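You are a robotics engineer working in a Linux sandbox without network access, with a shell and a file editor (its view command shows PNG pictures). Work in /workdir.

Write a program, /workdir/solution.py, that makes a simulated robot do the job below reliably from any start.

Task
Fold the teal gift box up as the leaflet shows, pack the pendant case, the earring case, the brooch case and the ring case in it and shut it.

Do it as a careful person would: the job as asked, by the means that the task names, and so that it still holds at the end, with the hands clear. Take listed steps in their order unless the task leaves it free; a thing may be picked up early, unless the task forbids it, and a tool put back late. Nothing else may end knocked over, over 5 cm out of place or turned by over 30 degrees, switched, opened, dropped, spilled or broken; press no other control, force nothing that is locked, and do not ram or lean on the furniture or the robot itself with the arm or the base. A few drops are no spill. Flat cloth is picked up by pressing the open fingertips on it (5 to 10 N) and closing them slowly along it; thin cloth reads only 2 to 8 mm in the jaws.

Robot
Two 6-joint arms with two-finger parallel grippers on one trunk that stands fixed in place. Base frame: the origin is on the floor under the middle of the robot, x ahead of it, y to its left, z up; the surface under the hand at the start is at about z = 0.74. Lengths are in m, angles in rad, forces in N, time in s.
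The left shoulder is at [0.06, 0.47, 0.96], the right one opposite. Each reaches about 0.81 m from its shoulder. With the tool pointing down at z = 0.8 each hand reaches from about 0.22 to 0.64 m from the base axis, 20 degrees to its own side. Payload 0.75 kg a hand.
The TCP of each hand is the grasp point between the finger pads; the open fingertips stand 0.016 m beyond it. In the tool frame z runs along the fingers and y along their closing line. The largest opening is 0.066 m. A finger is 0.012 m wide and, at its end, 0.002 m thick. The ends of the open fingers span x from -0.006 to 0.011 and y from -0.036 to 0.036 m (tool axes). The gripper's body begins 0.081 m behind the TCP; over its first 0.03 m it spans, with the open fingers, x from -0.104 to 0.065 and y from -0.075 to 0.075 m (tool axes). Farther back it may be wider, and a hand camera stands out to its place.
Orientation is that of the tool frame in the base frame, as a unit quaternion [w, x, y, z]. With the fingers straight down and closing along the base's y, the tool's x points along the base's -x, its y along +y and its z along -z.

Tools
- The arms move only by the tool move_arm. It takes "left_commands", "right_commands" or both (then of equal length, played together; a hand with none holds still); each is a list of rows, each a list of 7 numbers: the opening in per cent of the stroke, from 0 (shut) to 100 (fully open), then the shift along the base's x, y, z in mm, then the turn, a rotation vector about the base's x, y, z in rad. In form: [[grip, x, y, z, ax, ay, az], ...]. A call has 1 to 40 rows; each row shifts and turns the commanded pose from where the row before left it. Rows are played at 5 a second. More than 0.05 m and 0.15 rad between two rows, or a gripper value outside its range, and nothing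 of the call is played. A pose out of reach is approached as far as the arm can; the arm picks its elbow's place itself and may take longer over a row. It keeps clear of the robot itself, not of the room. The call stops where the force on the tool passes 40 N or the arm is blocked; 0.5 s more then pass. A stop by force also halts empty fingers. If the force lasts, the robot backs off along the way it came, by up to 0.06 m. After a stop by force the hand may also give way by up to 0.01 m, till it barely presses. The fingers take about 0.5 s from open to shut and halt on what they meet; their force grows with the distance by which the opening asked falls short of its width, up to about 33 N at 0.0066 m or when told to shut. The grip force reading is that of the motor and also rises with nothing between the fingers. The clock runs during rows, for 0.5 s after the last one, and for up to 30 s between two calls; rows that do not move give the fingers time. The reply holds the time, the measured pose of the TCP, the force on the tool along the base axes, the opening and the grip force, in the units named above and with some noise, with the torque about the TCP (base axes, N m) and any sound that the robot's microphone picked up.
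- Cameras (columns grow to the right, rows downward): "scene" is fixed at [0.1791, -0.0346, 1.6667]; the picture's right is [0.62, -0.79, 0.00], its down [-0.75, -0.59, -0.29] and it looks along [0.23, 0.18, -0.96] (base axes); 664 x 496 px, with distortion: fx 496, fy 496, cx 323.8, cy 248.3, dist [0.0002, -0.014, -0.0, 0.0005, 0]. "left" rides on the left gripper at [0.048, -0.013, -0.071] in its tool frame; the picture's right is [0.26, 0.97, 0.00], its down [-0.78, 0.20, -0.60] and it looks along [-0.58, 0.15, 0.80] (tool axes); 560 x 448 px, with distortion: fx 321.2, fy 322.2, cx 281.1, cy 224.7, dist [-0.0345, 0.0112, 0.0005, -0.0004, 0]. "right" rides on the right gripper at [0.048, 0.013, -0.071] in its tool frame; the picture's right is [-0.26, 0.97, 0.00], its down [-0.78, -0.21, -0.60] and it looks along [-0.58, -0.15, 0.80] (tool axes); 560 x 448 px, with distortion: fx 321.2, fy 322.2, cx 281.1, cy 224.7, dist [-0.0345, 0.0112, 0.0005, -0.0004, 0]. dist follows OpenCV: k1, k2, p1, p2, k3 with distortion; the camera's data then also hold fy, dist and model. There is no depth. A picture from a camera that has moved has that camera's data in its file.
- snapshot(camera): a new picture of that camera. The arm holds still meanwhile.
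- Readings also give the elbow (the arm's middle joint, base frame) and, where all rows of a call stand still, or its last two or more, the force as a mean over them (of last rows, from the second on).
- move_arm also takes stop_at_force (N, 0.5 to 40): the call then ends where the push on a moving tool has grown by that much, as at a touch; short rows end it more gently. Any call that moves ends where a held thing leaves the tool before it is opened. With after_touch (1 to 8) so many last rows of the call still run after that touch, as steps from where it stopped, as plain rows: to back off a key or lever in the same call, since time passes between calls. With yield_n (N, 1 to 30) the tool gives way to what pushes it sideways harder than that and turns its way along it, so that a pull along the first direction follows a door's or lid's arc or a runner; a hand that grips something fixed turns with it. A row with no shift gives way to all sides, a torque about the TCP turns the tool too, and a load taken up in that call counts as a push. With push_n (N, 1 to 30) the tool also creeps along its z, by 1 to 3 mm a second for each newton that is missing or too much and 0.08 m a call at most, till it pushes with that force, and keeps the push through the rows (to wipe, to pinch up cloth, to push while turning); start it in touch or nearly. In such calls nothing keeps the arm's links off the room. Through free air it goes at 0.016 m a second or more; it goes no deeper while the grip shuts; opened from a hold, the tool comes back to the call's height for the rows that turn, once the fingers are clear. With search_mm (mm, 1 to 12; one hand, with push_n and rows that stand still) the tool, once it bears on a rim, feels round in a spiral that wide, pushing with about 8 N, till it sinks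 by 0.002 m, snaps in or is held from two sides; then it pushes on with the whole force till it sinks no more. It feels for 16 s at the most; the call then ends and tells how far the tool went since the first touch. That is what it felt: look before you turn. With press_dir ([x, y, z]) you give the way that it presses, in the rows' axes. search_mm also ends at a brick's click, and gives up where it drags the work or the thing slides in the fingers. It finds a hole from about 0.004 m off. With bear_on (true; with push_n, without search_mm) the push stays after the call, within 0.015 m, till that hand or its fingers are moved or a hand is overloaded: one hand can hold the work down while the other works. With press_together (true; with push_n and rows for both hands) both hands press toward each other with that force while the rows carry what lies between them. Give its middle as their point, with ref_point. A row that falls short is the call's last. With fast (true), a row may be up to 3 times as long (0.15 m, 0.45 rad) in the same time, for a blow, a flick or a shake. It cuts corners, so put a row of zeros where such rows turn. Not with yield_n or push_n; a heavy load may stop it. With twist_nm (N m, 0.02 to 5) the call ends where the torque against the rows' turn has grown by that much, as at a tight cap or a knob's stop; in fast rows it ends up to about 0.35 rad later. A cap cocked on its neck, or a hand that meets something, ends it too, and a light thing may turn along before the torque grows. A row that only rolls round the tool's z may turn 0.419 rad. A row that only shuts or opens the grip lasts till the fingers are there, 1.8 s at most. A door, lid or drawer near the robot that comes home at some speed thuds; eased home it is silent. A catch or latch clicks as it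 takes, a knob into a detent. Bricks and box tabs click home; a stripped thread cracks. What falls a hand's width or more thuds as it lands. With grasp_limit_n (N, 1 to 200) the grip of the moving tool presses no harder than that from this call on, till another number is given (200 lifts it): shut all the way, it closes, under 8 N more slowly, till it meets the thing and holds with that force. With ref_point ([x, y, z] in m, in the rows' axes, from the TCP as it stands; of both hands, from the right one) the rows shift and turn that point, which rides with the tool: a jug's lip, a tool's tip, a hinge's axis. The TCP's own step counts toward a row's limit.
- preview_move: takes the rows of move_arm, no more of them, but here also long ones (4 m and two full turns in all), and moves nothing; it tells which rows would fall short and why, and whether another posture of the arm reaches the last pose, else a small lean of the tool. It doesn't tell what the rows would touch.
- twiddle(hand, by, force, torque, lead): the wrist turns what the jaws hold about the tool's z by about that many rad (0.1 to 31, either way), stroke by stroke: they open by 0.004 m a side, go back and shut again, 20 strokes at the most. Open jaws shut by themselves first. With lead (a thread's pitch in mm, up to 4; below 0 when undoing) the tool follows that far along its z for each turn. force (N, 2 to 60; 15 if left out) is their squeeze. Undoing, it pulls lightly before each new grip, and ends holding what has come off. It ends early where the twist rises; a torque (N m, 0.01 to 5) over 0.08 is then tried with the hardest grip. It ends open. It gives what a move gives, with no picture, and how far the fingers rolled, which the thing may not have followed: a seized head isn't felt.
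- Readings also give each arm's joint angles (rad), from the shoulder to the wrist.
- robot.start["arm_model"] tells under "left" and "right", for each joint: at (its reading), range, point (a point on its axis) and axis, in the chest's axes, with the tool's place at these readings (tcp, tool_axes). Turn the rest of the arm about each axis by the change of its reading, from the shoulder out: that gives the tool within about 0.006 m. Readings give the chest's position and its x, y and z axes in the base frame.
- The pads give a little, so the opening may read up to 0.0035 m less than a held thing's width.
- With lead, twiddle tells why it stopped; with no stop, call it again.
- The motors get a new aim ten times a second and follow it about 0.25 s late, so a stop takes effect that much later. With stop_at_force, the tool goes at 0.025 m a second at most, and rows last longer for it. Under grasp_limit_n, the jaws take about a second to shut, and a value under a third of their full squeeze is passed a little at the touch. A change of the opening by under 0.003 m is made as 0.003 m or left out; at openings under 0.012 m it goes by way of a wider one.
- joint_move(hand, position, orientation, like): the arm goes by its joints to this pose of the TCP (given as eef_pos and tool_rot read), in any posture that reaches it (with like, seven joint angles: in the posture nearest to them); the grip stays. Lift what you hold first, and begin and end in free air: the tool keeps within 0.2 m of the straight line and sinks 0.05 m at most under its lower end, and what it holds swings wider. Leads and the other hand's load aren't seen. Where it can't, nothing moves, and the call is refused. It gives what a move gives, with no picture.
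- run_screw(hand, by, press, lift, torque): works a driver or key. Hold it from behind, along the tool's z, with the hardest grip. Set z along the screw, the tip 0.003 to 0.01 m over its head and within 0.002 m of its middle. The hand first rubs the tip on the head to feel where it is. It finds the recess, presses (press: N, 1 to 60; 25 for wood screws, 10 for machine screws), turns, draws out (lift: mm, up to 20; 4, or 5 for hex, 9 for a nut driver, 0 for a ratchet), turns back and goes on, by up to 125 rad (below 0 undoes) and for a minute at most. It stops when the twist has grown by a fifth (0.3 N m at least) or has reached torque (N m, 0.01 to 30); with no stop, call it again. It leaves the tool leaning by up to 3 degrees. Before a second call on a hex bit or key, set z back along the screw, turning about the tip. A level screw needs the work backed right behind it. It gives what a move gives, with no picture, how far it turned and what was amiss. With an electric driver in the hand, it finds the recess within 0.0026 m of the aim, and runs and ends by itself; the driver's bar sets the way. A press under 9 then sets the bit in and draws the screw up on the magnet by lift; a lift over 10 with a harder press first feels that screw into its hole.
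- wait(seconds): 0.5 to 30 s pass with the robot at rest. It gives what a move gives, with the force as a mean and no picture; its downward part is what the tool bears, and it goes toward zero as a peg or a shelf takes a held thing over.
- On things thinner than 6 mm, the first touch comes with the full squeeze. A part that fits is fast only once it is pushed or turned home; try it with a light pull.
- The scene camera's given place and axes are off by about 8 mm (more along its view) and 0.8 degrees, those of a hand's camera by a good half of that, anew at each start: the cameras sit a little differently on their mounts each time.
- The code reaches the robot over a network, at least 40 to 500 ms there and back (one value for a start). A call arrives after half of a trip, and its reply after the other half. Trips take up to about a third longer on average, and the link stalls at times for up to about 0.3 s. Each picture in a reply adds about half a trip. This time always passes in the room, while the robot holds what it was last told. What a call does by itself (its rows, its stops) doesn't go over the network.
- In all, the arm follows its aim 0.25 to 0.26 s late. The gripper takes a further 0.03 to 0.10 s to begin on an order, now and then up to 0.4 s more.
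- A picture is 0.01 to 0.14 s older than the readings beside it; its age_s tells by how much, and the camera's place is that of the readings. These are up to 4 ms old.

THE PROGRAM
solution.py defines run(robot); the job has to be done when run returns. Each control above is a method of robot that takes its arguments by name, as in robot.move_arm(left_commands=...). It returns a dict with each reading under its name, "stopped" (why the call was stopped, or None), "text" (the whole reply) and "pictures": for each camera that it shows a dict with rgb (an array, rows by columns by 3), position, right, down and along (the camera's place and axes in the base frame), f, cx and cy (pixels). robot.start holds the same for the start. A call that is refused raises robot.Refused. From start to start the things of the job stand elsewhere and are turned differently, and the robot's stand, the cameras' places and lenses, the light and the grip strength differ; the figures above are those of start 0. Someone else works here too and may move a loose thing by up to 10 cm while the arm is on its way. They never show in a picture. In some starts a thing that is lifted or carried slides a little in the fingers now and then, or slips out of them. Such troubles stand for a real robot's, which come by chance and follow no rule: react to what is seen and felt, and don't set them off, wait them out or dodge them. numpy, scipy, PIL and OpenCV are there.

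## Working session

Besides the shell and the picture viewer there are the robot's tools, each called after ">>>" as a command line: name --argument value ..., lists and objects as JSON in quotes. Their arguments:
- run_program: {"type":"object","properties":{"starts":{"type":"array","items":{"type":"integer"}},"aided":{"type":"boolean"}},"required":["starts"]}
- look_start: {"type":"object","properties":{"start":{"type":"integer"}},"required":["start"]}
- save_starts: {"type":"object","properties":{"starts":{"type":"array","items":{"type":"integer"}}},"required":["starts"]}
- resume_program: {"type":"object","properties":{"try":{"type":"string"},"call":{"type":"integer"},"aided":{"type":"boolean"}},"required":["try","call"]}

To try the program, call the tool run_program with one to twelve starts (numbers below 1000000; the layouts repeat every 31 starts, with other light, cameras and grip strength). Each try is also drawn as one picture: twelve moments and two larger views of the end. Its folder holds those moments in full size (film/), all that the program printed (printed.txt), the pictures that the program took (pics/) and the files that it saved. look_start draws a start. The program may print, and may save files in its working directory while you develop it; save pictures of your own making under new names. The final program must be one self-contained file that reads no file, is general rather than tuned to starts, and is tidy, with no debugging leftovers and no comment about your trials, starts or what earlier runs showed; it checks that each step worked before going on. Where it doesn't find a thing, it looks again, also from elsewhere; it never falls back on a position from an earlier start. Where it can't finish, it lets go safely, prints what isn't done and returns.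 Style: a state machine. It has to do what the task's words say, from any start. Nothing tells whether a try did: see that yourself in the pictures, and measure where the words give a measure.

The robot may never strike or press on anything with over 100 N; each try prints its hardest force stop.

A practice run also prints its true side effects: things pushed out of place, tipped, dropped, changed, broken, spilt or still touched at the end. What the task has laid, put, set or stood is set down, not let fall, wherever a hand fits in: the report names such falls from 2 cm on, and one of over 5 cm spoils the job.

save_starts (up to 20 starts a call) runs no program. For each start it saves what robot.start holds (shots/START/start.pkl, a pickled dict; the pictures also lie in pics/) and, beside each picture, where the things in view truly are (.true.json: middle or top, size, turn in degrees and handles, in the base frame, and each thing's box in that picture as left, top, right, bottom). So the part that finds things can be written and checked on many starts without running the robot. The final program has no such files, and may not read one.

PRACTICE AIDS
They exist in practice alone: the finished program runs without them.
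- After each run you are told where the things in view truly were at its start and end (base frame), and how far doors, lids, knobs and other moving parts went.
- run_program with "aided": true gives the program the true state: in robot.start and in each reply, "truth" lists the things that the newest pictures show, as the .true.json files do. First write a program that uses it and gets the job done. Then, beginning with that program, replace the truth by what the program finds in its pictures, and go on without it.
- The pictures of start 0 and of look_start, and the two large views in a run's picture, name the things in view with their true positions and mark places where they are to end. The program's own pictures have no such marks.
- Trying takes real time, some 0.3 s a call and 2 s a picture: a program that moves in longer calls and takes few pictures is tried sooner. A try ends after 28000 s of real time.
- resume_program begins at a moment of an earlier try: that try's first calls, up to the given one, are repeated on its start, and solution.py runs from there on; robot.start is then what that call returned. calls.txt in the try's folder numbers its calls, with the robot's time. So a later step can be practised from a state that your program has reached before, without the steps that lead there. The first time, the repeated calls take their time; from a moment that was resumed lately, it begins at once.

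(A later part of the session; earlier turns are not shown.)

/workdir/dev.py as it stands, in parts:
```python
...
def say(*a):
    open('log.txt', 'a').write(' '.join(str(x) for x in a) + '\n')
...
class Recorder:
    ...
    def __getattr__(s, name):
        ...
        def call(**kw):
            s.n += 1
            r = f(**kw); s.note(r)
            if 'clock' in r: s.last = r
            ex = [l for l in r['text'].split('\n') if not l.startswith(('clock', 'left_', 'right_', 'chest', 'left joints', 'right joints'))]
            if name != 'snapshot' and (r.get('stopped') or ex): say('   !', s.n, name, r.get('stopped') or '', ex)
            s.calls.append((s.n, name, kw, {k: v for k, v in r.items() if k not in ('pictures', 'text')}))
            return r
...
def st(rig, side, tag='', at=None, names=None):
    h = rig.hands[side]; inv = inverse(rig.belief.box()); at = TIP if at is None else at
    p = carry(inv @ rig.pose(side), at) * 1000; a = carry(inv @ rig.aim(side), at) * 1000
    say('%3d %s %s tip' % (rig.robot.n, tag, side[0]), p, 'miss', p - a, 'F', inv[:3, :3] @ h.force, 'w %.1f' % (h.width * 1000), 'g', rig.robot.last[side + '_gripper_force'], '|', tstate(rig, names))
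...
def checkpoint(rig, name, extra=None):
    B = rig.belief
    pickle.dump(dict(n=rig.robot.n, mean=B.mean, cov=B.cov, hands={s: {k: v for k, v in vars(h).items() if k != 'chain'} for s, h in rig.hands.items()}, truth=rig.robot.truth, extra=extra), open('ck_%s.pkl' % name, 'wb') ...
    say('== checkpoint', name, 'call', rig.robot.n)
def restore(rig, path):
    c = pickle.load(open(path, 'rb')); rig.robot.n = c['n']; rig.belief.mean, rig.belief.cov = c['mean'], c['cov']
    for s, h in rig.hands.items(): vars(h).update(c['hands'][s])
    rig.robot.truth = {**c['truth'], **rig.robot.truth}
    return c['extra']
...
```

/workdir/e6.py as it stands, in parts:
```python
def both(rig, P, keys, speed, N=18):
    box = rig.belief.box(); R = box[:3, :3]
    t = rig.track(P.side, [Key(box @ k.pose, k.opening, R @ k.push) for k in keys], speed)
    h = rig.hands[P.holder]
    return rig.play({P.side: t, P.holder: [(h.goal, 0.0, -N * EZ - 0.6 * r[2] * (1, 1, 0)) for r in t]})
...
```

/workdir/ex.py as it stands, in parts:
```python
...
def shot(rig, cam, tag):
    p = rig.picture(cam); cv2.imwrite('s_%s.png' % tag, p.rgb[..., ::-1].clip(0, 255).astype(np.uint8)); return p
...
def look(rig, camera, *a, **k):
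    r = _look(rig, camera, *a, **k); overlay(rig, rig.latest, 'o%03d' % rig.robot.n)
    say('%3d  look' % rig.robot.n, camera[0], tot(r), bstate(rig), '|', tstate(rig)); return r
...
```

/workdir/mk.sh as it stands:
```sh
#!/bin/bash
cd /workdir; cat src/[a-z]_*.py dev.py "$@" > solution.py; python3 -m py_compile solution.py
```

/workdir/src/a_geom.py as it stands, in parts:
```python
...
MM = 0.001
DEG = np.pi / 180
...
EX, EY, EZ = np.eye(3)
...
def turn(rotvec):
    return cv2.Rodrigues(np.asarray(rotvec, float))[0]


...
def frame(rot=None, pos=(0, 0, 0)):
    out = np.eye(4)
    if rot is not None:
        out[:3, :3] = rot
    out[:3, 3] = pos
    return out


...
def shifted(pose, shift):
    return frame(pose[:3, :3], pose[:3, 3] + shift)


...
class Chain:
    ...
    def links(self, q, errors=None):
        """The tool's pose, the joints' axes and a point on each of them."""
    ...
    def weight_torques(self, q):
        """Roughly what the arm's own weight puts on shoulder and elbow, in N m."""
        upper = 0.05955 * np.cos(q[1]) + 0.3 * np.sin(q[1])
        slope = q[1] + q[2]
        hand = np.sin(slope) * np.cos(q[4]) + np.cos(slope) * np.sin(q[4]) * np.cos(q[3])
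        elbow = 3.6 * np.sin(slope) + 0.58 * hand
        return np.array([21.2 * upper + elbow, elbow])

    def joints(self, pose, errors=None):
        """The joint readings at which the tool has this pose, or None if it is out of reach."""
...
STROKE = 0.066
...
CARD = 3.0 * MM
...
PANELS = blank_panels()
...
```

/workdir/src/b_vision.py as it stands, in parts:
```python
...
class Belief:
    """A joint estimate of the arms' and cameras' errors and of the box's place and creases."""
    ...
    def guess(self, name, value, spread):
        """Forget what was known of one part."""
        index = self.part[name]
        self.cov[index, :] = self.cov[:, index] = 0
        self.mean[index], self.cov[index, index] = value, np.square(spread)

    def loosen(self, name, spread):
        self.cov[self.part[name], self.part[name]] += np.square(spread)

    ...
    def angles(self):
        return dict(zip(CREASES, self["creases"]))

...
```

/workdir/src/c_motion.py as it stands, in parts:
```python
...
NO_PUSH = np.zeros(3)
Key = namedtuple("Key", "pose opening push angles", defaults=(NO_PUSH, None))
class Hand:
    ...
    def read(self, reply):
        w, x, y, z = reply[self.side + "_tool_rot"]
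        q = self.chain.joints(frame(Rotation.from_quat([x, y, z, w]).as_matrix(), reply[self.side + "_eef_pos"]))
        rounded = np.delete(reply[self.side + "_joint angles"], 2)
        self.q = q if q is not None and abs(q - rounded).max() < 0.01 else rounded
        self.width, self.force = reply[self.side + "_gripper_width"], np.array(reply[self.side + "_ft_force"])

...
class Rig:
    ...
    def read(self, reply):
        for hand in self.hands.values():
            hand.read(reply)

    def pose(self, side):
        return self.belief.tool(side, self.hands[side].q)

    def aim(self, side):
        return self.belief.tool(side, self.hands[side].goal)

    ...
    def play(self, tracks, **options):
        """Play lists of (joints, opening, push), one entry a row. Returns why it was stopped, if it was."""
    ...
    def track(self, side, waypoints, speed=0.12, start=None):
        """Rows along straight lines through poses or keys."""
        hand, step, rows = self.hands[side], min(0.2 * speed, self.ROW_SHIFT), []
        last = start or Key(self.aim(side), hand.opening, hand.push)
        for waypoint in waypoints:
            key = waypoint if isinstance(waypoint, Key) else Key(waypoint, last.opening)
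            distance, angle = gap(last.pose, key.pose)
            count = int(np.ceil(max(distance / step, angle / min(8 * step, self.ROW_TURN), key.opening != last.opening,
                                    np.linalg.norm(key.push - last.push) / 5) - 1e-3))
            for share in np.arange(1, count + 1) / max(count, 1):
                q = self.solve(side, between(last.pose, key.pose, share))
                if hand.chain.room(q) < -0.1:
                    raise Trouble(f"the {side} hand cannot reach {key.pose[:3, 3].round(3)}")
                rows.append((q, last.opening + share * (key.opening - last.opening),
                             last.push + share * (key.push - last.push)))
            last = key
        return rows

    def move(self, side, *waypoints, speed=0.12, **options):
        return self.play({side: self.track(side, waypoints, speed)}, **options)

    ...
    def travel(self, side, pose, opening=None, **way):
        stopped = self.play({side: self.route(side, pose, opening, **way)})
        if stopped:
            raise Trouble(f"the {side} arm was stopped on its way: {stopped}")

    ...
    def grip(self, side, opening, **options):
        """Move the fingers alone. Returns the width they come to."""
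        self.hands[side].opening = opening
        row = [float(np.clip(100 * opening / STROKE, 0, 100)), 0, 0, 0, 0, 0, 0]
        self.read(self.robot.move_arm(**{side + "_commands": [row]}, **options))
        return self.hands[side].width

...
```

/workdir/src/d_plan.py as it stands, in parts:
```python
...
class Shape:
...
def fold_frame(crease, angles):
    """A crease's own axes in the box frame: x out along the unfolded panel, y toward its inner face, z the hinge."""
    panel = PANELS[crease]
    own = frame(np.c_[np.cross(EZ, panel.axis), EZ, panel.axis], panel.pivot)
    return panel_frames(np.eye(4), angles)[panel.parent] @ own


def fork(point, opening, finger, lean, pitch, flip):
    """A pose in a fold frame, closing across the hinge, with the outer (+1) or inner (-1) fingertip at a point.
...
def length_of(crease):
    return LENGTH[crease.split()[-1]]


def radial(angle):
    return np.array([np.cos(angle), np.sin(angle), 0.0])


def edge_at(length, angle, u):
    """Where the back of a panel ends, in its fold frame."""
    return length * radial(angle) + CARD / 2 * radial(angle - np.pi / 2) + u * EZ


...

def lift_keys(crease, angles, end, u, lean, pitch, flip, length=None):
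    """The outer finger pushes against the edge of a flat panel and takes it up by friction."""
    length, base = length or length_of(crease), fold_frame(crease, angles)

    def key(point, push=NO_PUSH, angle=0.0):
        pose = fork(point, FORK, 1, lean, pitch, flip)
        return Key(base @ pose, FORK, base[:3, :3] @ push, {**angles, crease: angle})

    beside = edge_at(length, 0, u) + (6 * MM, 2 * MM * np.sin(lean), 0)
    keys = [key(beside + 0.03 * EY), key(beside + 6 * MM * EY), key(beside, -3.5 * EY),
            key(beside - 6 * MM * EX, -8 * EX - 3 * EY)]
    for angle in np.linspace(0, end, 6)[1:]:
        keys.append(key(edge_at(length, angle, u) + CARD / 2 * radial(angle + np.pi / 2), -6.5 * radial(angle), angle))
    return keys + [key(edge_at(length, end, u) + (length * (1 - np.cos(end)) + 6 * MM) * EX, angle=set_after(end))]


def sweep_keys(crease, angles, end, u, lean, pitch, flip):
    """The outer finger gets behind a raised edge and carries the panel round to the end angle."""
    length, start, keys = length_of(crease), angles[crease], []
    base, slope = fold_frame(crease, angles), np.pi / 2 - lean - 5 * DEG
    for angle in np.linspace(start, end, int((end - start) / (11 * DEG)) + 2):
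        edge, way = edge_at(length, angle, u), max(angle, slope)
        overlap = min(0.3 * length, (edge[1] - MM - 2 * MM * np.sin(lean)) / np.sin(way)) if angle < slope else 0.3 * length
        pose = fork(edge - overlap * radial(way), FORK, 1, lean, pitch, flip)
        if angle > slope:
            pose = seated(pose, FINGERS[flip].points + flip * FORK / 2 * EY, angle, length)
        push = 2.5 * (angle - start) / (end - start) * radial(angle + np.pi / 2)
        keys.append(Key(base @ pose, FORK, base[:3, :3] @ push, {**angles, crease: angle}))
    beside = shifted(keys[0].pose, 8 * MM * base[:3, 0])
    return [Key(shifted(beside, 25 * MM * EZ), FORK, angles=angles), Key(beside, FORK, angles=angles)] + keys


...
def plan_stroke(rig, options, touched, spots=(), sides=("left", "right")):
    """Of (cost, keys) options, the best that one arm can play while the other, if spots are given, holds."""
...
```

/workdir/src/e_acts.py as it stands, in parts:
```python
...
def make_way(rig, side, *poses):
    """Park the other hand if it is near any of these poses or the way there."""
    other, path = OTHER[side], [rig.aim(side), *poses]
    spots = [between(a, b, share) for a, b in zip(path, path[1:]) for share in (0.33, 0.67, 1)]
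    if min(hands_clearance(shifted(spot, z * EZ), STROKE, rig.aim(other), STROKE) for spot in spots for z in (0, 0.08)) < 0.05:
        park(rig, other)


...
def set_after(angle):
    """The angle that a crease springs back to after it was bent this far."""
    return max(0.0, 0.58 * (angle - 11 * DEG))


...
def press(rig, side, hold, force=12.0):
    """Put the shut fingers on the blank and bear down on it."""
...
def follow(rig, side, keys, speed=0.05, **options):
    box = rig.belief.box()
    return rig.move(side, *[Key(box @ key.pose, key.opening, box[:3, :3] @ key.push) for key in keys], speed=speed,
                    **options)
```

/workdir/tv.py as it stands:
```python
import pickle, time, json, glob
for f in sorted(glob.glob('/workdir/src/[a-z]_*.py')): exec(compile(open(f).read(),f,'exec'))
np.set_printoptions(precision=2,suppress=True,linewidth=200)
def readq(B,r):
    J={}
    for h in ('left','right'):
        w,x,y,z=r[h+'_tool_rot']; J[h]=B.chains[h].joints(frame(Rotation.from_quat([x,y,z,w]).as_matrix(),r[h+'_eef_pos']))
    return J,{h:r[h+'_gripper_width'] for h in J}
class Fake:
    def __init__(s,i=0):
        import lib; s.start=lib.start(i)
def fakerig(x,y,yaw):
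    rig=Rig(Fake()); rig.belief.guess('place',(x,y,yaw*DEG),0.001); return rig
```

>>> resume_program --try "016_start14" --call 27 --aided true

```text
start 14: the program ran to its end; ended at 156 s after 31 calls; force stops 0; side effects: none; picture: runs/020_start14/film.png
truly, at the start (base frame, m): teal gift box middle [0.374, 0.113, 0.741], turned -55.0 degrees; pendant case middle [0.412, -0.235, 0.752], turned 6.0 degrees; teal gift box inside top [0.376, 0.114, 0.743], turned -55.0 degrees; earring case middle [0.494, -0.232, 0.752], turned -4.0 degrees; brooch case middle [0.409, -0.155, 0.752], turned -1.0 degrees; ring case middle [0.491, -0.152, 0.752], turned 10.0 degrees; order tray middle [0.451, -0.193, 0.744], turned 2.0 degrees; polishing cloth middle [0.458, -0.447, 0.756], its own corners [[0.374, -0.413, 0.741], [0.354, -0.495, 0.742], [0.524, -0.445, 0.741], [0.495, -0.322, 0.741]], 32% lying open; teal gift box front wall middle [0.303, 0.063, 0.741], turned to -0.0 degrees (shut 90.0, open 0.0); teal gift box wall top middle [0.284, 0.05, 0.741], turned to -0.0 degrees (shut 90.0, open 0.0); teal gift box inner wall middle [0.265, 0.037, 0.741], turned to 0.0 degrees (shut 90.0, open 0.0); teal gift box left front ear middle [0.241, 0.15, 0.741], turned to -0.0 degrees (shut 90.0, open 0.0); teal gift box left side middle [0.313, 0.2, 0.741], turned to 0.0 degrees (shut 90.0, open 0.0); teal gift box right front ear middle [0.363, -0.025, 0.741], turned to -0.0 degrees (shut 90.0, open 0.0); teal gift box right side middle [0.435, 0.026, 0.741], turned to 0.0 degrees (shut 90.0, open 0.0); teal gift box back wall middle [0.445, 0.163, 0.741], turned to -0.0 degrees (shut 90.0, open 0.0)
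truly, at the end (base frame, m): teal gift box middle [0.379, 0.112, 0.742], turned -56.0 degrees; pendant case middle [0.412, -0.235, 0.752], turned 6.0 degrees; teal gift box inside top [0.381, 0.113, 0.743], turned -56.0 degrees; earring case middle [0.494, -0.232, 0.752], turned -4.0 degrees; brooch case middle [0.409, -0.155, 0.752], turned -1.0 degrees; ring case middle [0.491, -0.152, 0.752], turned 10.0 degrees; teal gift box right side middle [0.438, 0.026, 0.752], turned to 30.7 degrees (shut 90.0, open 0.0); teal gift box right front ear middle [0.365, -0.023, 0.752], turned to 0.0 degrees (shut 90.0, open 0.0); teal gift box left side middle [0.319, 0.2, 0.742], turned to 2.5 degrees (shut 90.0, open 0.0); teal gift box left back ear middle [0.391, 0.248, 0.742], turned to 0.1 degrees (shut 90.0, open 0.0); teal gift box back wall middle [0.451, 0.161, 0.742], turned to 0.0 degrees (shut 90.0, open 0.0); teal gift box right back ear middle [0.509, 0.075, 0.752], turned to 0.1 degrees (shut 90.0, open 0.0); teal gift box front wall middle [0.308, 0.063, 0.742], turned to 0.1 degrees (shut 90.0, open 0.0); teal gift box left lid wing middle [0.466, 0.288, 0.742], turned to -0.0 degrees (shut 90.0, open 0.0); teal gift box lid middle [0.519, 0.207, 0.742], turned to -0.1 degrees (shut 90.0, open 0.0); teal gift box wall top middle [0.288, 0.05, 0.742], turned to -0.0 degrees (shut 90.0, open 0.0)
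truly, parts that move: teal gift box front wall turns from 90 (shut) to 0 (open) degrees: -0 at the start, -0 to 0.1 on the way, 0.1 at the end; teal gift box wall top turns from 90 (shut) to 0 (open) degrees: -0 at the start, -0 to -0 on the way, -0 at the end; teal gift box inner wall turns from 90 (shut) to 0 (open) degrees: 0 at the start, 0 to 0 on the way, -0 at the end; teal gift box left front ear turns from 90 (shut) to 0 (open) degrees: -0 at the start, -0 to 0.1 on the way, 0.1 at the end; teal gift box left side turns from 90 (shut) to 0 (open) degrees: 0 at the start, -0.1 to 13.1 on the way, 2.5 at the end; teal gift box right front ear turns from 90 (shut) to 0 (open) degrees: -0 at the start, -0 to -0 on the way, 0 at the end; teal gift box right side turns from 90 (shut) to 0 (open) degrees: 0 at the start, 0 to 48 on the way, 30.7 at the end; teal gift box back wall turns from 90 (shut) to 0 (open) degrees: -0 at the start, -0 to 0.3 on the way, 0 at the end
```

```bash
cd /workdir && ./L
```

```text
/workdir/runs/020_start14/
plan left side left [ 0.2  0.  -1. ] [-115.2    4.    19.2]
 31 hold r tip [ 50.8 -43.    3.3] miss [ 1.1 -2.7 -0.3] F [-1.9  6.7 19.9] w 0.0 g 24.4 | box 375 114 741 y-55 t0
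 33 down l tip [-119.    -0.8    3.8] miss [-1.2 -0.8  0.2] F [-0.5  0.2  7.9] w 30.0 g 0.1 | box 375 114 741 y-55 t0
 34 in l tip [-109.6    1.3    4.4] miss [2.3 1.3 0.9] F [-20.1  -0.5   7.4] w 32.2 g 6.7 | box 375 114 741 y-55 t0
 35 to 9 l tip [-108.7    1.8    8. ] miss [ 2.6  1.8 -1.8] F [-17.1   2.6  -4.5] w 32.5 g 8.4 | box 376 114 741 y-55 t0 Ls 5
 36 to 18 l tip [-107.1    3.5   13.8] miss [ 2.7  3.5 -2.1] F [-15.4   2.2  -6. ] w 32.2 g 8.4 | box 376 113 741 y-56 t0 Ls 13
 37 to 27 l tip [-88.9   3.6  32.2] miss [18.6  3.6 10.5] F [-1.2 -0.  -2.8] w 30.0 g 0.0 | box 377 113 741 y-56 t0 Ls 2
 38 to 39 l tip [-84.8   2.   39.4] miss [18.1  2.  10.7] F [-1.  -0.9 -4.1] w 30.0 g 0.0 | box 377 113 741 y-56 t0 Ls 2
 39 to 60 l tip [-76.2   1.3  49.9] miss [15.6  1.3 11.7] F [-3.  -1.2 -0.7] w 30.0 g 0.1 | box 377 114 741 y-56 t0 Ls 2
 42 off l tip [-121.8   -0.9   58.9] miss [-0.  -0.9  0.7] F [ 3.9  0.5 -3.6] w 30.0 g 0.1 | box 376 114 741 y-56 t0 Ls 2
== checkpoint l call 43
plan right side right [-0.2  0.  -1. ] [115.2 -26.   19.2]
 46 hold l tip [-54.7  35.5   5.3] miss [-1.5 -0.1  0.6] F [-1.6  0.3 23.9] w 0.0 g 25.6 | box 378 112 741 y-56 t0 Ls 2
 48 down r tip [116.2 -32.9   3.5] miss [-1.7 -2.9 -0. ] F [ 1.2  2.2 14.7] w 30.0 g 0.2 | box 378 112 741 y-56 t0 Ls 2
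 49 in r tip [112.4 -32.8   3.9] miss [ 0.6 -2.8  0.4] F [ 14.6 -13.9   8.7] w 31.6 g 5.2 | box 378 112 741 y-56 t0 Ls 2
 50 to 9 r tip [112.6 -30.7  11.2] miss [ 1.3 -0.7  1.4] F [14.4 -9.6 -3.6] w 32.2 g 7.2 | box 379 112 741 y-56 t0 Ls 2 Rs 11
 51 to 18 r tip [112.3 -30.4  12.3] miss [ 2.5 -0.4 -3.6] F [12.8 -3.5 -5.1] w 31.9 g 6.8 | box 379 112 741 y-56 t0 Ls 2 Rs 12
 52 to 27 r tip [111.6 -30.7  15.6] miss [ 4.1 -0.7 -6.2] F [12.3  0.7 -5.4] w 31.9 g 6.8 | box 379 112 741 y-56 t0 Ls 2 Rs 17
 53 to 39 r tip [100.7 -31.   33.7] miss [-2.2 -1.   4.9] F [10.7 -7.7  1.6] w 31.4 g 4.1 | box 379 112 741 y-56 t0 Ls 2 Rs 48
 54 to 60 r tip [ 66.1 -39.   37.7] miss [-25.7  -9.   -0.6] F [  3.9 -12.7  -0.1] w 30.0 g 0.1 | box 380 112 741 y-56 t0 Ls 2 Rs 31
 57 off r tip [118.9 -30.3  57.2] miss [-2.9 -0.3 -1. ] F [-3.6 11.9 -2.8] w 30.0 g 0.1 | box 380 112 741 y-56 t0 Ls 2 Rs 31
== checkpoint r call 58
```

```bash
cd /workdir && python3 - <<'EOF'
p='src/d_plan.py'; s=open(p).read()
a=s.index("    beside = edge_at(length, 0, u)"); b=s.index("def sweep_keys")
s=s[:a]+'''    edge = edge_at(length, 0, u) + 2 * MM * np.sin(lean) * EY
    keys = [key(edge + (5 * MM, 30 * MM, 0)), key(edge + (5 * MM, 6 * MM, 0)), key(edge + 5 * MM * EX, -5 * EY),
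            key(edge, -8 * EX - 7 * EY), key(edge, -force * EX - 5 * EY)]
    for angle in np.linspace(0, end, 7)[1:]:
        strength = np.interp(angle, (end / 2, end), (force, 7.0))
        keys.append(key(edge + length * (radial(angle) - EX), 2 * EY - strength * radial(angle / 3), angle))
    return keys + [key(edge + (8 * MM, length * np.sin(end), 0), angle=set_after(end))]


'''+s[b:]
s=s.replace("def lift_keys(crease, angles, end, u, lean, pitch, flip, length=None):","def lift_keys(crease, angles, end, u, lean, pitch, flip, length=None, force=18.0):")
s=s.replace("push = 2.5 * (angle - start) / (end - start) * radial(angle + np.pi / 2)","push = 5 * min(1, (angle - start) / (30 * DEG)) * radial(angle + np.pi / 2)")
open(p,'w').write(s)
s=open('ex.py').read()
s+='''def both(rig, P, keys, speed, N=20):
    box = rig.belief.box(); R = box[:3, :3]
    t = rig.track(P.side, [Key(box @ k.pose, k.opening, R @ k.push) for k in keys], speed)
    h = rig.hands[P.holder]
    return rig.play({P.side: t, P.holder: [(h.goal, 0.0, -N * EZ - 0.6 * r[2] * (1, 1, 0)) for r in t]})
def unhold(rig, s):
    rig.move(s, rig.aim(s), shifted(rig.aim(s), 0.06 * EZ)); rig.belief.loosen('place', [2 * MM, 2 * MM, 0.01])
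'''
open('ex.py','w').write(s)
EOF
cat > e5.py <<'EOF'
def lift_sweep(rig, c, spots, end=172 * DEG, us=(0, -30, 30)):
    B = rig.belief; A = B.angles(); mid = 55 * DEG
    opts = []
    for u, l, p, f in product(us, (22, 35), (-30, -15, 0, 15, 30), (1, -1)):
        a = (u * MM, l * DEG, p * DEG, f)
        opts.append((abs(p) / 50 + abs(u - us[0]) / 500, lift_keys(c, A, mid, *a) + sweep_keys(c, {**A, c: set_after(mid)}, end, *a)[1:]))
    P = plan_stroke(rig, opts, [c], spots); K = P.keys; s = P.side
    say('plan', c, s, K[3].pose[:3, 2], K[3].pose[:3, 3] * 1000, P.hold[:3, 3] * 1000, P.hold[:3, 2])
    press(rig, P.holder, P.hold, 20); st(rig, P.holder, 'hold')
    rig.travel(s, B.box() @ K[0].pose, K[0].opening); look(rig, s)
    n = len(K)
    for part, v in ((K[1:5], 0.03), (K[5:11], 0.012), (K[11:13], 0.05), (K[13:16], 0.03), (K[16:n - 8], 0.03), (K[n - 8:n - 6], 0.03), (K[n - 6:n - 3], 0.03), (K[n - 3:], 0.03)):
        both(rig, P, part, v); st(rig, s, 'to %.0f' % (part[-1].angles[c] / DEG))
    shot(rig, 'scene', c[0] + 'over')
    back = [k._replace(push=NO_PUSH) for k in K[:13:-1] if k.angles[c] > set_after(end) - 20 * DEG]
    both(rig, P, back, 0.08); st(rig, s, 'back')
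    rig.move(s, shifted(rig.aim(s), 0.05 * EZ)); B.guess(c, set_after(end), 8 * DEG); B.loosen('place', [2 * MM, 2 * MM, 0.01]); look(rig, s, [c])
    unhold(rig, P.holder)
def test(rig):
    restore(rig, '/workdir/runs/016_start14/ck_cal.pkl')
    for c, s in (('left side', 1), ('right side', -1)):
        lift_sweep(rig, c, [np.array([s * x, y, 3]) * MM for x in (55, 30, 10) for y in (0, -40, 40)])
        checkpoint(rig, c[0])
EOF
./mk.sh ex.py e5.py
```

```text
(no output)
```

>>> resume_program --try "016_start14" --call 27 --aided true

```text
start 14: the program ran to its end; ended at 172 s after 41 calls; force stops 2, the hardest at 51 N; side effects: none; picture: runs/021_start14/film.png
truly, at the start (base frame, m): teal gift box middle [0.374, 0.113, 0.741], turned -55.0 degrees; pendant case middle [0.412, -0.235, 0.752], turned 6.0 degrees; teal gift box inside top [0.376, 0.114, 0.743], turned -55.0 degrees; earring case middle [0.494, -0.232, 0.752], turned -4.0 degrees; brooch case middle [0.409, -0.155, 0.752], turned -1.0 degrees; ring case middle [0.491, -0.152, 0.752], turned 10.0 degrees; order tray middle [0.451, -0.193, 0.744], turned 2.0 degrees; polishing cloth middle [0.458, -0.447, 0.756], its own corners [[0.374, -0.413, 0.741], [0.354, -0.495, 0.742], [0.524, -0.445, 0.741], [0.495, -0.322, 0.741]], 32% lying open; teal gift box front wall middle [0.303, 0.063, 0.741], turned to -0.0 degrees (shut 90.0, open 0.0); teal gift box wall top middle [0.284, 0.05, 0.741], turned to -0.0 degrees (shut 90.0, open 0.0); teal gift box inner wall middle [0.265, 0.037, 0.741], turned to 0.0 degrees (shut 90.0, open 0.0); teal gift box left front ear middle [0.241, 0.15, 0.741], turned to -0.0 degrees (shut 90.0, open 0.0); teal gift box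 left side middle [0.313, 0.2, 0.741], turned to 0.0 degrees (shut 90.0, open 0.0); teal gift box right front ear middle [0.363, -0.025, 0.741], turned to -0.0 degrees (shut 90.0, open 0.0); teal gift box right side middle [0.435, 0.026, 0.741], turned to 0.0 degrees (shut 90.0, open 0.0); teal gift box back wall middle [0.445, 0.163, 0.741], turned to -0.0 degrees (shut 90.0, open 0.0)
truly, at the end (base frame, m): teal gift box middle [0.372, 0.112, 0.741], turned -56.0 degrees; pendant case middle [0.412, -0.235, 0.752], turned 6.0 degrees; teal gift box inside top [0.373, 0.113, 0.743], turned -56.0 degrees; earring case middle [0.494, -0.232, 0.752], turned -4.0 degrees; brooch case middle [0.409, -0.155, 0.752], turned -1.0 degrees; ring case middle [0.491, -0.152, 0.752], turned 10.0 degrees; teal gift box left back ear middle [0.383, 0.248, 0.742], turned to 0.2 degrees (shut 90.0, open 0.0); teal gift box left side middle [0.312, 0.2, 0.742], turned to 0.2 degrees (shut 90.0, open 0.0); teal gift box right side middle [0.432, 0.024, 0.742], turned to 0.1 degrees (shut 90.0, open 0.0); teal gift box back wall middle [0.444, 0.161, 0.742], turned to 0.0 degrees (shut 90.0, open 0.0); teal gift box right front ear middle [0.359, -0.026, 0.742], turned to 0.0 degrees (shut 90.0, open 0.0); teal gift box right back ear middle [0.503, 0.072, 0.742], turned to 0.3 degrees (shut 90.0, open 0.0); teal gift box front wall middle [0.3, 0.063, 0.742], turned to 0.0 degrees (shut 90.0, open 0.0); teal gift box left lid wing middle [0.459, 0.288, 0.742], turned to 0.0 degrees (shut 90.0, open 0.0); teal gift box lid middle [0.511, 0.206, 0.742], turned to -0.0 degrees (shut 90.0, open 0.0); teal gift box left front ear middle [0.239, 0.151, 0.742], turned to 0.0 degrees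 (shut 90.0, open 0.0)
truly, parts that move: teal gift box front wall turns from 90 (shut) to 0 (open) degrees: -0 at the start, -0 to 0.1 on the way, 0 at the end; teal gift box wall top turns from 90 (shut) to 0 (open) degrees: -0 at the start, -0 to -0 on the way, -0 at the end; teal gift box inner wall turns from 90 (shut) to 0 (open) degrees: 0 at the start, 0 to 0 on the way, -0 at the end; teal gift box left front ear turns from 90 (shut) to 0 (open) degrees: -0 at the start, -0 to -0 on the way, 0 at the end; teal gift box left side turns from 90 (shut) to 0 (open) degrees: 0 at the start, 0 to 0.2 on the way, 0.2 at the end; teal gift box right front ear turns from 90 (shut) to 0 (open) degrees: -0 at the start, -0 to -0 on the way, 0 at the end; teal gift box right side turns from 90 (shut) to 0 (open) degrees: 0 at the start, 0 to 0.1 on the way, 0.1 at the end; teal gift box back wall turns from 90 (shut) to 0 (open) degrees: -0 at the start, -0 to 0.2 on the way, 0 at the end
```

```bash
cd /workdir && ./L
```

```text
/workdir/runs/021_start14/
plan left side left [ 0.6 -0.3 -0.8] [-122.5    8.    22.6] [ 55.5 -43.7  18.7] [-0.1  0.3 -0.9]
 31 hold r tip [ 50.1 -44.    3.2] miss [ 0.5 -3.7 -0.5] F [-0.6  1.6 27.6] w 0.0 g 24.4 | box 375 114 741 y-55 t0
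 33  look l 89/92 box 376 113 y-55.1  | box 375 114 741 y-55 t0
   ! 34 move_arm stopped in row 10 (left hand): the force on the tool passed its limit at 51 N (the readings are from after the stop); the commanded pose is now the measured one ['stops so far: 1, the
   ! 35 joint_move  ['stops so far: 1, the hardest at 51 N']
   ! 36 joint_move  ['stops so far: 1, the hardest at 51 N']
 36 to 0 l tip [-119.6    1.    11.8] miss [-0.2 -0.2  0.1] F [-1.1 -0.7  0.9] w 30.0 g 0.0 | box 375 114 742 y-55 t0
   ! 37 move_arm  ['stops so far: 1, the hardest at 51 N']
 37 to 55 l tip [-89.4   2.3  47.9] miss [7.7 2.3 4.2] F [-1.   0.2 -3.7] w 30.0 g 0.0 | box 374 114 741 y-55 t0
   ! 38 move_arm  ['stops so far: 1, the hardest at 51 N']
 38 to 26 l tip [-111.6    0.3   17.9] miss [-0.4  0.3  0. ] F [-2.7 -1.3  2.9] w 30.0 g 0.1 | box 373 113 741 y-55 t0
   ! 39 move_arm  ['stops so far: 1, the hardest at 51 N']
 39 to 46 l tip [-91.1   2.7  34.6] miss [3.9 2.7 4.7] F [-0.6 -0.2 -1.6] w 30.0 g 0.1 | box 373 113 741 y-55 t0
   ! 40 move_arm  ['stops so far: 1, the hardest at 51 N']
 40 to 88 l tip [-71.6   0.3  43.7] miss [5.6 0.3 4.6] F [-3.8 -0.3  2. ] w 30.0 g 0.0 | box 373 113 741 y-55 t0
   ! 41 move_arm  ['stops so far: 1, the hardest at 51 N']
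 41 to 109 l tip [-62.8  -0.1  41. ] miss [ 4.2 -0.1  2.6] F [-3.9 -0.4  2.6] w 30.0 g 0.1 | box 373 113 741 y-55 t0
   ! 42 move_arm  ['stops so far: 1, the hardest at 51 N']
 42 to 141 l tip [-52.7  -0.2  29.4] miss [ 1.  -0.2 -1.1] F [-3.8 -1.5  3.1] w 30.0 g 0.1 | box 373 113 741 y-55 t0
   ! 43 move_arm  ['stops so far: 1, the hardest at 51 N']
 43 to 172 l tip [-49.   -1.2  14.5] miss [-2.3 -1.2 -3.1] F [-6.3 -0.6  6. ] w 30.0 g 0.7 | box 373 113 741 y-55 t0
   ! 45 move_arm  ['stops so far: 1, the hardest at 51 N']
 45 back l tip [-81.2   0.2  39.8] miss [1.  0.2 1.7] F [ 4.6  1.7 -3.5] w 30.0 g 0.0 | box 373 112 741 y-55 t0
   ! 46 move_arm  ['stops so far: 1, the hardest at 51 N']
 47  look l 85/108 box 374 111 y-55.6 Ls 73~1 | box 373 112 741 y-55 t0
   ! 48 move_arm  ['stops so far: 1, the hardest at 51 N']
== checkpoint l call 48
plan right side right [-0.6  0.  -0.8] [123.4 -26.   22.9] [-56.8  44.2  18.4] [ 0.1 -0.3 -0.9]
   ! 49 move_arm  ['stops so far: 1, the hardest at 51 N']
   ! 50 move_arm  ['stops so far: 1, the hardest at 51 N']
   ! 51 move_arm  ['stops so far: 1, the hardest at 51 N']
 51 hold l tip [-55.5  34.    5.2] miss [-2.3 -1.6  0.5] F [-3.7  1.1 25.5] w 0.0 g 25.5 | box 373 112 741 y-55 t0
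   ! 52 move_arm  ['stops so far: 1, the hardest at 51 N']
 53  look r 105/107 box 372 109 y-55.6 Ls 73~1 | box 373 112 741 y-55 t0
   ! 54 move_arm stopped in row 11 (right hand): the force on the tool passed its limit at 40 N (the readings are from after the stop); the commanded pose is now the measured one ['stops so far: 2, th
   ! 55 joint_move  ['stops so far: 2, the hardest at 51 N']
   ! 56 joint_move  ['stops so far: 2, the hardest at 51 N']
 56 to 0 r tip [113.8 -32.6  10.2] miss [0.2 0.2 0.1] F [-0.3  0.9 -0. ] w 30.0 g 0.1 | box 373 111 741 y-55 t0
   ! 57 move_arm  ['stops so far: 2, the hardest at 51 N']
 57 to 55 r tip [ 83.1 -33.9  44.2] miss [-14.   -3.9   1.6] F [-1.1  6.4 -2.7] w 30.0 g 0.0 | box 374 110 741 y-56 t0
   ! 58 move_arm  ['stops so far: 2, the hardest at 51 N']
 58 to 26 r tip [112.6 -29.7  16.7] miss [ 1.4  0.3 -0.1] F [ 2.2 -9.4  1.9] w 30.0 g 0.1 | box 374 110 741 y-56 t0
   ! 59 move_arm  ['stops so far: 2, the hardest at 51 N']
 59 to 46 r tip [ 91.7 -30.5  31.2] miss [-3.4 -0.5  2.3] F [ 0.5 -1.  -2.8] w 30.0 g 0.0 | box 373 111 741 y-56 t0
   ! 60 move_arm  ['stops so far: 2, the hardest at 51 N']
 60 to 88 r tip [ 68.9 -32.1  42.5] miss [-7.6 -2.1  4.4] F [  2.4 -11.    1.5] w 30.0 g 0.0 | box 373 111 741 y-56 t0
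   ! 61 move_arm  ['stops so far: 2, the hardest at 51 N']
 61 to 109 r tip [ 59.1 -34.1  35. ] miss [-7.1 -4.1 -2.1] F [  2.1 -10.    1.5] w 30.0 g 0.0 | box 373 111 741 y-56 t0
   ! 62 move_arm  ['stops so far: 2, the hardest at 51 N']
 62 to 141 r tip [ 49.9 -35.4  23. ] miss [-3.4 -5.4 -6.1] F [ 2.5 -9.7  1.3] w 30.0 g 0.0 | box 373 111 741 y-56 t0
   ! 63 move_arm  ['stops so far: 2, the hardest at 51 N']
 63 to 172 r tip [ 47.8 -33.8  12.8] miss [ 1.1 -3.8 -3.6] F [  4.7 -12.7   6.7] w 29.7 g 0.1 | box 373 111 741 y-56 t0
   ! 65 move_arm  ['stops so far: 2, the hardest at 51 N']
 65 back r tip [ 82.1 -31.2  35.8] miss [ 0.7 -1.2 -1.4] F [-2.4 11.6 -3.1] w 30.0 g 0.0 | box 373 111 741 y-56 t0
   ! 66 move_arm  ['stops so far: 2, the hardest at 51 N']
 67  look r FAIL box 372 109 y-55.6 Ls 73~1 Rs 93~8 | box 373 111 741 y-56 t0
   ! 68 move_arm  ['stops so far: 2, the hardest at 51 N']
== checkpoint r call 68
```

```bash
cd /workdir && sed -i "s/if not l.startswith(('clock',/if not l.startswith(('stops so far', 'clock',/" dev.py && cat > t6.py <<'EOF'
exec(open('tv.py').read())
B=Belief()
data=[]
for run in ('017','018','019','020'):
    calls=pickle.load(open(f'runs/{run}_start14/calls.pkl','rb'))
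    c=pickle.load(open(f'runs/016_start14/ck_cal.pkl','rb')); cmd={s:c['hands'][s]['command'] for s in ('left','right')}
    for n,name,kw,r in calls:
        if name!='move_arm': continue
        J,_=readq(B,r)
        for s in ('left','right'):
            if s+'_commands' not in kw: continue
            for row in kw[s+'_commands']:
                cmd[s]=frame(turn(row[4:])@cmd[s][:3,:3],cmd[s][:3,3]+np.array(row[1:4])*MM)
            ch=B.chains[s]; qc=ch.joints(cmd[s]); q=J[s]
            T,ax,pt=ch.links(q); Jv=np.cross(ax,T[:3,3]-pt)
            tau=Jv@np.array(r[s+'_ft_force'])+ax@np.array(r[s+'_ft_torque'])
            data.append((s=='left',*(q-qc),*tau,*ch.weight_torques(q),n))
D=np.array(data,float)
im=np.full((600,1500,3),255,np.uint8)
for j in range(5):
    x0=150+300*j
    cv2.line(im,(x0,0),(x0,600),(200,200,200)); cv2.line(im,(0,300),(1500,300),(200,200,200))
    for t in range(-60,61,20): cv2.line(im,(x0+2*t,295),(x0+2*t,305),(0,0,0))
    for t in range(-10,11,2): cv2.line(im,(x0-4,300-25*t),(x0+4,300-25*t),(0,0,0))
    for r in D:
        sag=(3e-3+2.8e-3*r[13] if j==1 else 5.5e-3 if j==2 else 0)
        cv2.circle(im,(int(x0+2000*(r[1+j]-sag)),int(300-25*r[7+j])),2,(255,0,0) if r[0] else (0,0,255),-1)
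cv2.imwrite('v/k.png',im)
EOF
python3 t6.py
```

```text
(no output)
```

View /workdir/v/k.png

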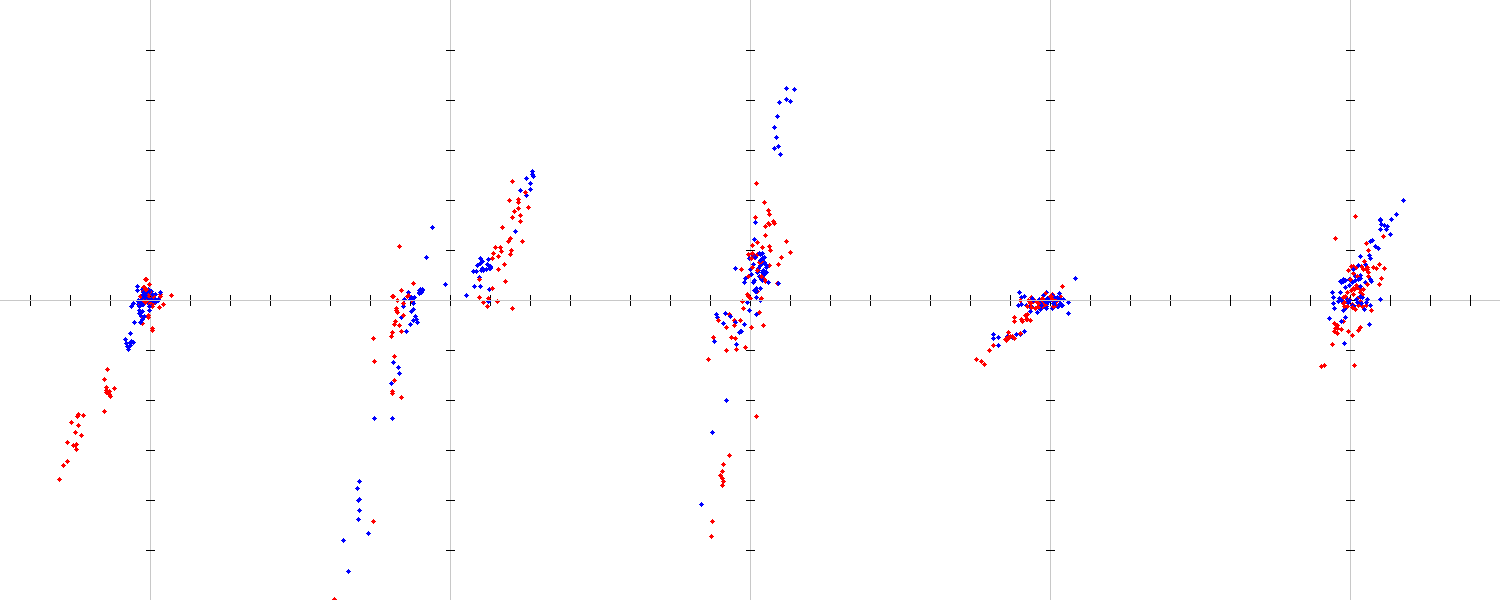

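```bash
cd /workdir && sed -i 's/STIFFNESS = np.array(.*/STIFFNESS = np.array([175.0, 320.0, 480.0, 80.0, 200.0, 50.0])/; s|np.linalg.norm(key.push - last.push) / 5)|np.linalg.norm(key.push - last.push) / 3)|' src/c_motion.py && sed -i 's/length=None, force=18.0/length=None, force=12.0/; s/key(edge, -8 \* EX - 7 \* EY), key(edge, -force \* EX - 5 \* EY)/key(edge, -6 * EX - 5 * EY), key(edge, -force * EX - 5 * EY)/' src/d_plan.py && sed -i 's/for part, v in ((K\[1:5\], 0.03), (K\[5:11\], 0.012),/for part, v in ((K[1:5], 0.02), (K[5:7], 0.008), (K[7:8], 0.008), (K[8:11], 0.012),/' e5.py && ./mk.sh ex.py e5.py
```

```text
(no output)
```

>>> resume_program --try "016_start14" --call 27 --aided true

```text
start 14: the program ran to its end; ended at 180 s after 43 calls; force stops 1, the hardest at 42 N; side effects: none; picture: runs/022_start14/film.png
truly, at the start (base frame, m): teal gift box middle [0.374, 0.113, 0.741], turned -55.0 degrees; pendant case middle [0.412, -0.235, 0.752], turned 6.0 degrees; teal gift box inside top [0.376, 0.114, 0.743], turned -55.0 degrees; earring case middle [0.494, -0.232, 0.752], turned -4.0 degrees; brooch case middle [0.409, -0.155, 0.752], turned -1.0 degrees; ring case middle [0.491, -0.152, 0.752], turned 10.0 degrees; order tray middle [0.451, -0.193, 0.744], turned 2.0 degrees; polishing cloth middle [0.458, -0.447, 0.756], its own corners [[0.374, -0.413, 0.741], [0.354, -0.495, 0.742], [0.524, -0.445, 0.741], [0.495, -0.322, 0.741]], 32% lying open; teal gift box front wall middle [0.303, 0.063, 0.741], turned to -0.0 degrees (shut 90.0, open 0.0); teal gift box wall top middle [0.284, 0.05, 0.741], turned to -0.0 degrees (shut 90.0, open 0.0); teal gift box inner wall middle [0.265, 0.037, 0.741], turned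 to 0.0 degrees (shut 90.0, open 0.0); teal gift box left front ear middle [0.241, 0.15, 0.741], turned to -0.0 degrees (shut 90.0, open 0.0); teal gift box left side middle [0.313, 0.2, 0.741], turned to 0.0 degrees (shut 90.0, open 0.0); teal gift box right front ear middle [0.363, -0.025, 0.741], turned to -0.0 degrees (shut 90.0, open 0.0); teal gift box right side middle [0.435, 0.026, 0.741], turned to 0.0 degrees (shut 90.0, open 0.0); teal gift box back wall middle [0.445, 0.163, 0.741], turned to -0.0 degrees (shut 90.0, open 0.0)
truly, at the end (base frame, m): teal gift box middle [0.373, 0.117, 0.741], turned -56.0 degrees; pendant case middle [0.412, -0.235, 0.752], turned 6.0 degrees; teal gift box inside top [0.374, 0.118, 0.743], turned -56.0 degrees; earring case middle [0.494, -0.232, 0.752], turned -4.0 degrees; brooch case middle [0.409, -0.155, 0.752], turned -1.0 degrees; ring case middle [0.491, -0.152, 0.752], turned 10.0 degrees; teal gift box left back ear middle [0.384, 0.253, 0.742], turned to 0.2 degrees (shut 90.0, open 0.0); teal gift box left side middle [0.313, 0.205, 0.742], turned to 0.2 degrees (shut 90.0, open 0.0); teal gift box back wall middle [0.445, 0.165, 0.742], turned to 0.0 degrees (shut 90.0, open 0.0); teal gift box right side middle [0.432, 0.028, 0.742], turned to 0.4 degrees (shut 90.0, open 0.0); teal gift box right front ear middle [0.359, -0.021, 0.742], turned to 0.0 degrees (shut 90.0, open 0.0); teal gift box right back ear middle [0.503, 0.077, 0.742], turned to 0.1 degrees (shut 90.0, open 0.0); teal gift box left lid wing middle [0.46, 0.292, 0.742], turned to -0.0 degrees (shut 90.0, open 0.0); teal gift box front wall middle [0.301, 0.068, 0.742], turned to 0.0 degrees (shut 90.0, open 0.0); teal gift box lid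 middle [0.512, 0.211, 0.742], turned to -0.0 degrees (shut 90.0, open 0.0); teal gift box left front ear middle [0.24, 0.156, 0.742], turned to 0.0 degrees (shut 90.0, open 0.0)
truly, parts that move: teal gift box front wall turns from 90 (shut) to 0 (open) degrees: -0 at the start, -0 to -0 on the way, 0 at the end; teal gift box wall top turns from 90 (shut) to 0 (open) degrees: -0 at the start, -0 to -0 on the way, -0 at the end; teal gift box inner wall turns from 90 (shut) to 0 (open) degrees: 0 at the start, 0 to 0 on the way, -0 at the end; teal gift box left front ear turns from 90 (shut) to 0 (open) degrees: -0 at the start, -0 to -0 on the way, 0 at the end; teal gift box left side turns from 90 (shut) to 0 (open) degrees: 0 at the start, 0 to 0.2 on the way, 0.2 at the end; teal gift box right front ear turns from 90 (shut) to 0 (open) degrees: -0 at the start, -0 to -0 on the way, 0 at the end; teal gift box right side turns from 90 (shut) to 0 (open) degrees: 0 at the start, 0 to 0.4 on the way, 0.4 at the end; teal gift box back wall turns from 90 (shut) to 0 (open) degrees: -0 at the start, -0 to 0.2 on the way, 0 at the end
```

```bash
cd /workdir && ./L
```

```text
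/workdir/runs/022_start14/
plan left side left [ 0.6 -0.3 -0.8] [-122.5    8.    22.6] [ 55.5 -43.7  18.7] [-0.1  0.3 -0.9]
 31 hold r tip [ 50.4 -41.8   3.4] miss [ 0.7 -1.5 -0.3] F [ 3.9 -6.8 19.5] w 0.0 g 23.8 | box 376 116 741 y-55 t0
 33  look l 84/86 box 377 115 y-55.0  | box 376 116 741 y-55 t0
   ! 34 move_arm stopped in row 13 (left hand): the force on the tool passed its limit at 42 N (the readings are from after the stop); the commanded pose is now the measured one ['stopped in row 13 (l
 36 to 0 l tip [-119.2    1.5   12. ] miss [-0.1 -0.2  0.1] F [-1.7 -0.9  0.7] w 29.7 g 0.1 | box 376 116 741 y-55 t0
 37 to 18 l tip [-103.8    2.4   30.1] miss [8.4 2.4 6.7] F [-0.8  1.2 -3.6] w 30.0 g 0.0 | box 376 116 741 y-55 t0
 38 to 28 l tip [-102.3    2.1   34.8] miss [7.4 2.1 5.5] F [-0.5  0.1 -3.1] w 30.0 g 0.1 | box 376 116 741 y-55 t0
 39 to 55 l tip [-93.4   1.5  47.6] miss [3.7 1.5 3.9] F [-0.6 -0.1 -1.6] w 30.0 g 0.1 | box 375 116 741 y-55 t0
 40 to 26 l tip [-109.9   -1.2   18.3] miss [ 1.4 -1.2  0.4] F [-2.5 -1.6  1.6] w 30.0 g 0.1 | box 375 116 741 y-55 t0
 41 to 46 l tip [-91.9   1.5  32.6] miss [3.2 1.5 2.7] F [-0.9  0.6 -3.4] w 30.0 g 0.1 | box 375 116 741 y-55 t0
 42 to 88 l tip [-73.6   0.7  41.1] miss [3.6 0.7 1.9] F [-2.9 -1.2  3.3] w 30.0 g 0.0 | box 375 116 741 y-55 t0
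 43 to 109 l tip [-64.6   0.2  39.8] miss [2.3 0.2 1.5] F [-3.9 -0.4  2.3] w 30.0 g 0.1 | box 375 116 741 y-55 t0
 44 to 141 l tip [-53.    0.2  29.2] miss [ 0.6  0.2 -1.3] F [-3.4 -0.7  1.8] w 30.0 g 0.0 | box 375 116 741 y-55 t0
 45 to 172 l tip [-49.2   1.4  14.8] miss [-2.6  1.4 -2.8] F [-5.2 -1.8  5.4] w 30.0 g 0.0 | box 375 116 741 y-55 t0
 47 back l tip [-81.   -0.7  38.6] miss [ 1.2 -0.7  0.5] F [ 4.8  0.4 -4.2] w 30.0 g 0.0 | box 375 116 741 y-55 t0
 49  look l 80/104 box 376 115 y-55.3 Ls 73~1 | box 375 116 741 y-55 t0
== checkpoint l call 50
plan right side right [-0.6  0.3 -0.8] [123.7 -30.3  24.3] [-55.9  43.9  19. ] [ 0. -0. -1.]
 53 hold l tip [-54.4  40.8   3.2] miss [0.6 0.8 0.2] F [ 0.1  0.4 22.2] w 0.0 g 25.6 | box 375 116 741 y-55 t0
 55  look r 110/114 box 373 114 y-55.5 Ls 73~1 | box 375 116 741 y-55 t0
 56 to 0 r tip [113.8 -29.4  11.4] miss [-0.5  0.6  0.6] F [14.1 -6.2 13. ] w 30.5 g 1.9 | box 375 116 741 y-55 t0
 57 to 18 r tip [ 88.9 -37.7  24.4] miss [-23.3  -7.7   1. ] F [-0.6  3.9 -3.4] w 30.0 g 0.0 | box 373 116 741 y-56 t0
 58 to 28 r tip [ 86.9 -38.6  28.2] miss [-22.8  -8.6  -1.1] F [ 0.5  0.4 -3.7] w 30.0 g 0.1 | box 373 116 741 y-56 t0
 59 to 55 r tip [ 83.7 -35.   42.2] miss [-13.5  -5.   -1.5] F [ 0.7 -2.3 -2.9] w 30.0 g 0.0 | box 373 116 741 y-56 t0
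 60 to 26 r tip [111.4 -30.5  18.3] miss [ 0.2 -0.5  0.4] F [ 1.  -5.4  2.7] w 30.0 g 0.0 | box 373 116 741 y-56 t0
 61 to 46 r tip [ 90.7 -30.3  31.4] miss [-4.4 -0.3  1.4] F [ 0.6 -0.7 -2.8] w 30.0 g 0.1 | box 373 116 741 y-56 t0
 62 to 88 r tip [ 68.7 -34.   40.2] miss [-8.5 -4.   1. ] F [ 1.5 -2.9 -1.1] w 30.0 g 0.3 | box 373 116 741 y-56 t0
 63 to 109 r tip [ 60.2 -34.4  36.3] miss [-6.7 -4.4 -2.1] F [ 2.3 -7.6  1.9] w 30.0 g 0.1 | box 373 116 741 y-56 t0
 64 to 141 r tip [ 48.7 -35.   26.2] miss [-5.  -5.  -4.3] F [ 2.5 -6.4  2.4] w 30.0 g 0.0 | box 373 116 741 y-56 t0
 65 to 172 r tip [ 44.7 -32.9  14.3] miss [-2.  -2.9 -3.3] F [  4.1 -10.    6.7] w 29.7 g 0.1 | box 373 116 741 y-56 t0
 67 back r tip [ 81.9 -30.7  35.5] miss [-0.3 -0.7 -2.6] F [-1.7  7.9 -3.2] w 30.0 g 0.0 | box 373 116 741 y-56 t0
 69  look r FAIL box 373 114 y-55.5 Ls 73~1 Rs 93~8 | box 373 116 741 y-56 t0
== checkpoint r call 70
```

```bash
cd /workdir && python3 - <<'EOF'
p='src/d_plan.py'; s=open(p).read()
a=s.index("def lift_keys("); b=s.index("def sweep_keys")
s=s[:a]+'''def lift_keys(crease, angles, end, u, pitch, flip, inside=0.02, force=20.0):
    """One finger stands on the blank, the other takes a flat panel by its edge; tilting the hand raises the edge."""
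    length, base = length_of(crease), fold_frame(crease, angles)
    stand = np.array([-min(inside, STROKE - length - 5 * MM), CARD / 2, u])

    def key(angle, spare=0.0, height=0.0, push=0.0):
        reach = edge_at(length, angle, u) + 0.5 * MM * radial(angle + np.pi / 2) + spare * EX - stand
        width = np.linalg.norm(reach)
        pose = fork(stand + height * EY, width, -1, -np.arctan2(reach[1], reach[0]), pitch, flip)
        return Key(base @ pose, width, -push * EZ, {**angles, crease: angle})

    return ([key(0, 4.5 * MM, 30 * MM), key(0, 4.5 * MM, 6 * MM), key(0, 4.5 * MM), key(0, 4.5 * MM, push=force),
             key(0, push=force)] + [key(angle, push=force) for angle in np.linspace(0, end, 7)[1:]])


'''+s[b:]
open(p,'w').write(s)
EOF
cat > e7.py <<'EOF'
def lift1(rig, c, end=45 * DEG, us=(0, -35, 35), F=12, sides=('left', 'right'), inside=0.02):
    B = rig.belief; A = B.angles()
    opts = [(abs(p) / 50 + abs(u - us[0]) / 500, lift_keys(c, A, end, u * MM, p * DEG, f, inside)) for u in us for p in (0, -15, 15, -30, 30) for f in (1, -1)]
    P = plan_stroke(rig, opts, [n for n in PANELS if abs(A.get(n, 0)) < 5 * DEG], sides=sides); K = P.keys; s = P.side
    say('plan', c, s, K[3].pose[:3, 2], K[3].pose[:3, 3] * 1000)
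    make_way(rig, s, B.box() @ K[0].pose)
    rig.travel(s, B.box() @ K[0].pose, K[0].opening); look(rig, s)
    follow(rig, s, K[1:4], 0.03); st(rig, s, 'down')
    follow(rig, s, K[4:5], 0.01); st(rig, s, 'near')
    rig.grip(s, 0.0, grasp_limit_n=F); st(rig, s, 'shut')
    for part in (K[5:7], K[7:9], K[9:11]):
        follow(rig, s, [k._replace(opening=0.0) for k in part], 0.015); st(rig, s, 'to %.0f' % (part[-1].angles[c] / DEG))
    rig.grip(s, STROKE, grasp_limit_n=200); st(rig, s, 'open')
    rig.move(s, rig.aim(s), shifted(rig.aim(s), 0.03 * EZ), shifted(B.box() @ K[0].pose, 0.03 * EZ))
    B.loosen("place", [6 * MM, 6 * MM, 0.03]); B.guess(c, set_after(end), 8 * DEG); look(rig, s, [c])
def test(rig):
    restore(rig, '/workdir/runs/016_start14/ck_cal.pkl')
    lift1(rig, 'left side'); lift1(rig, 'right side'); checkpoint(rig, 'lifted')
EOF
./mk.sh ex.py e7.py
```

```text
(no output)
```

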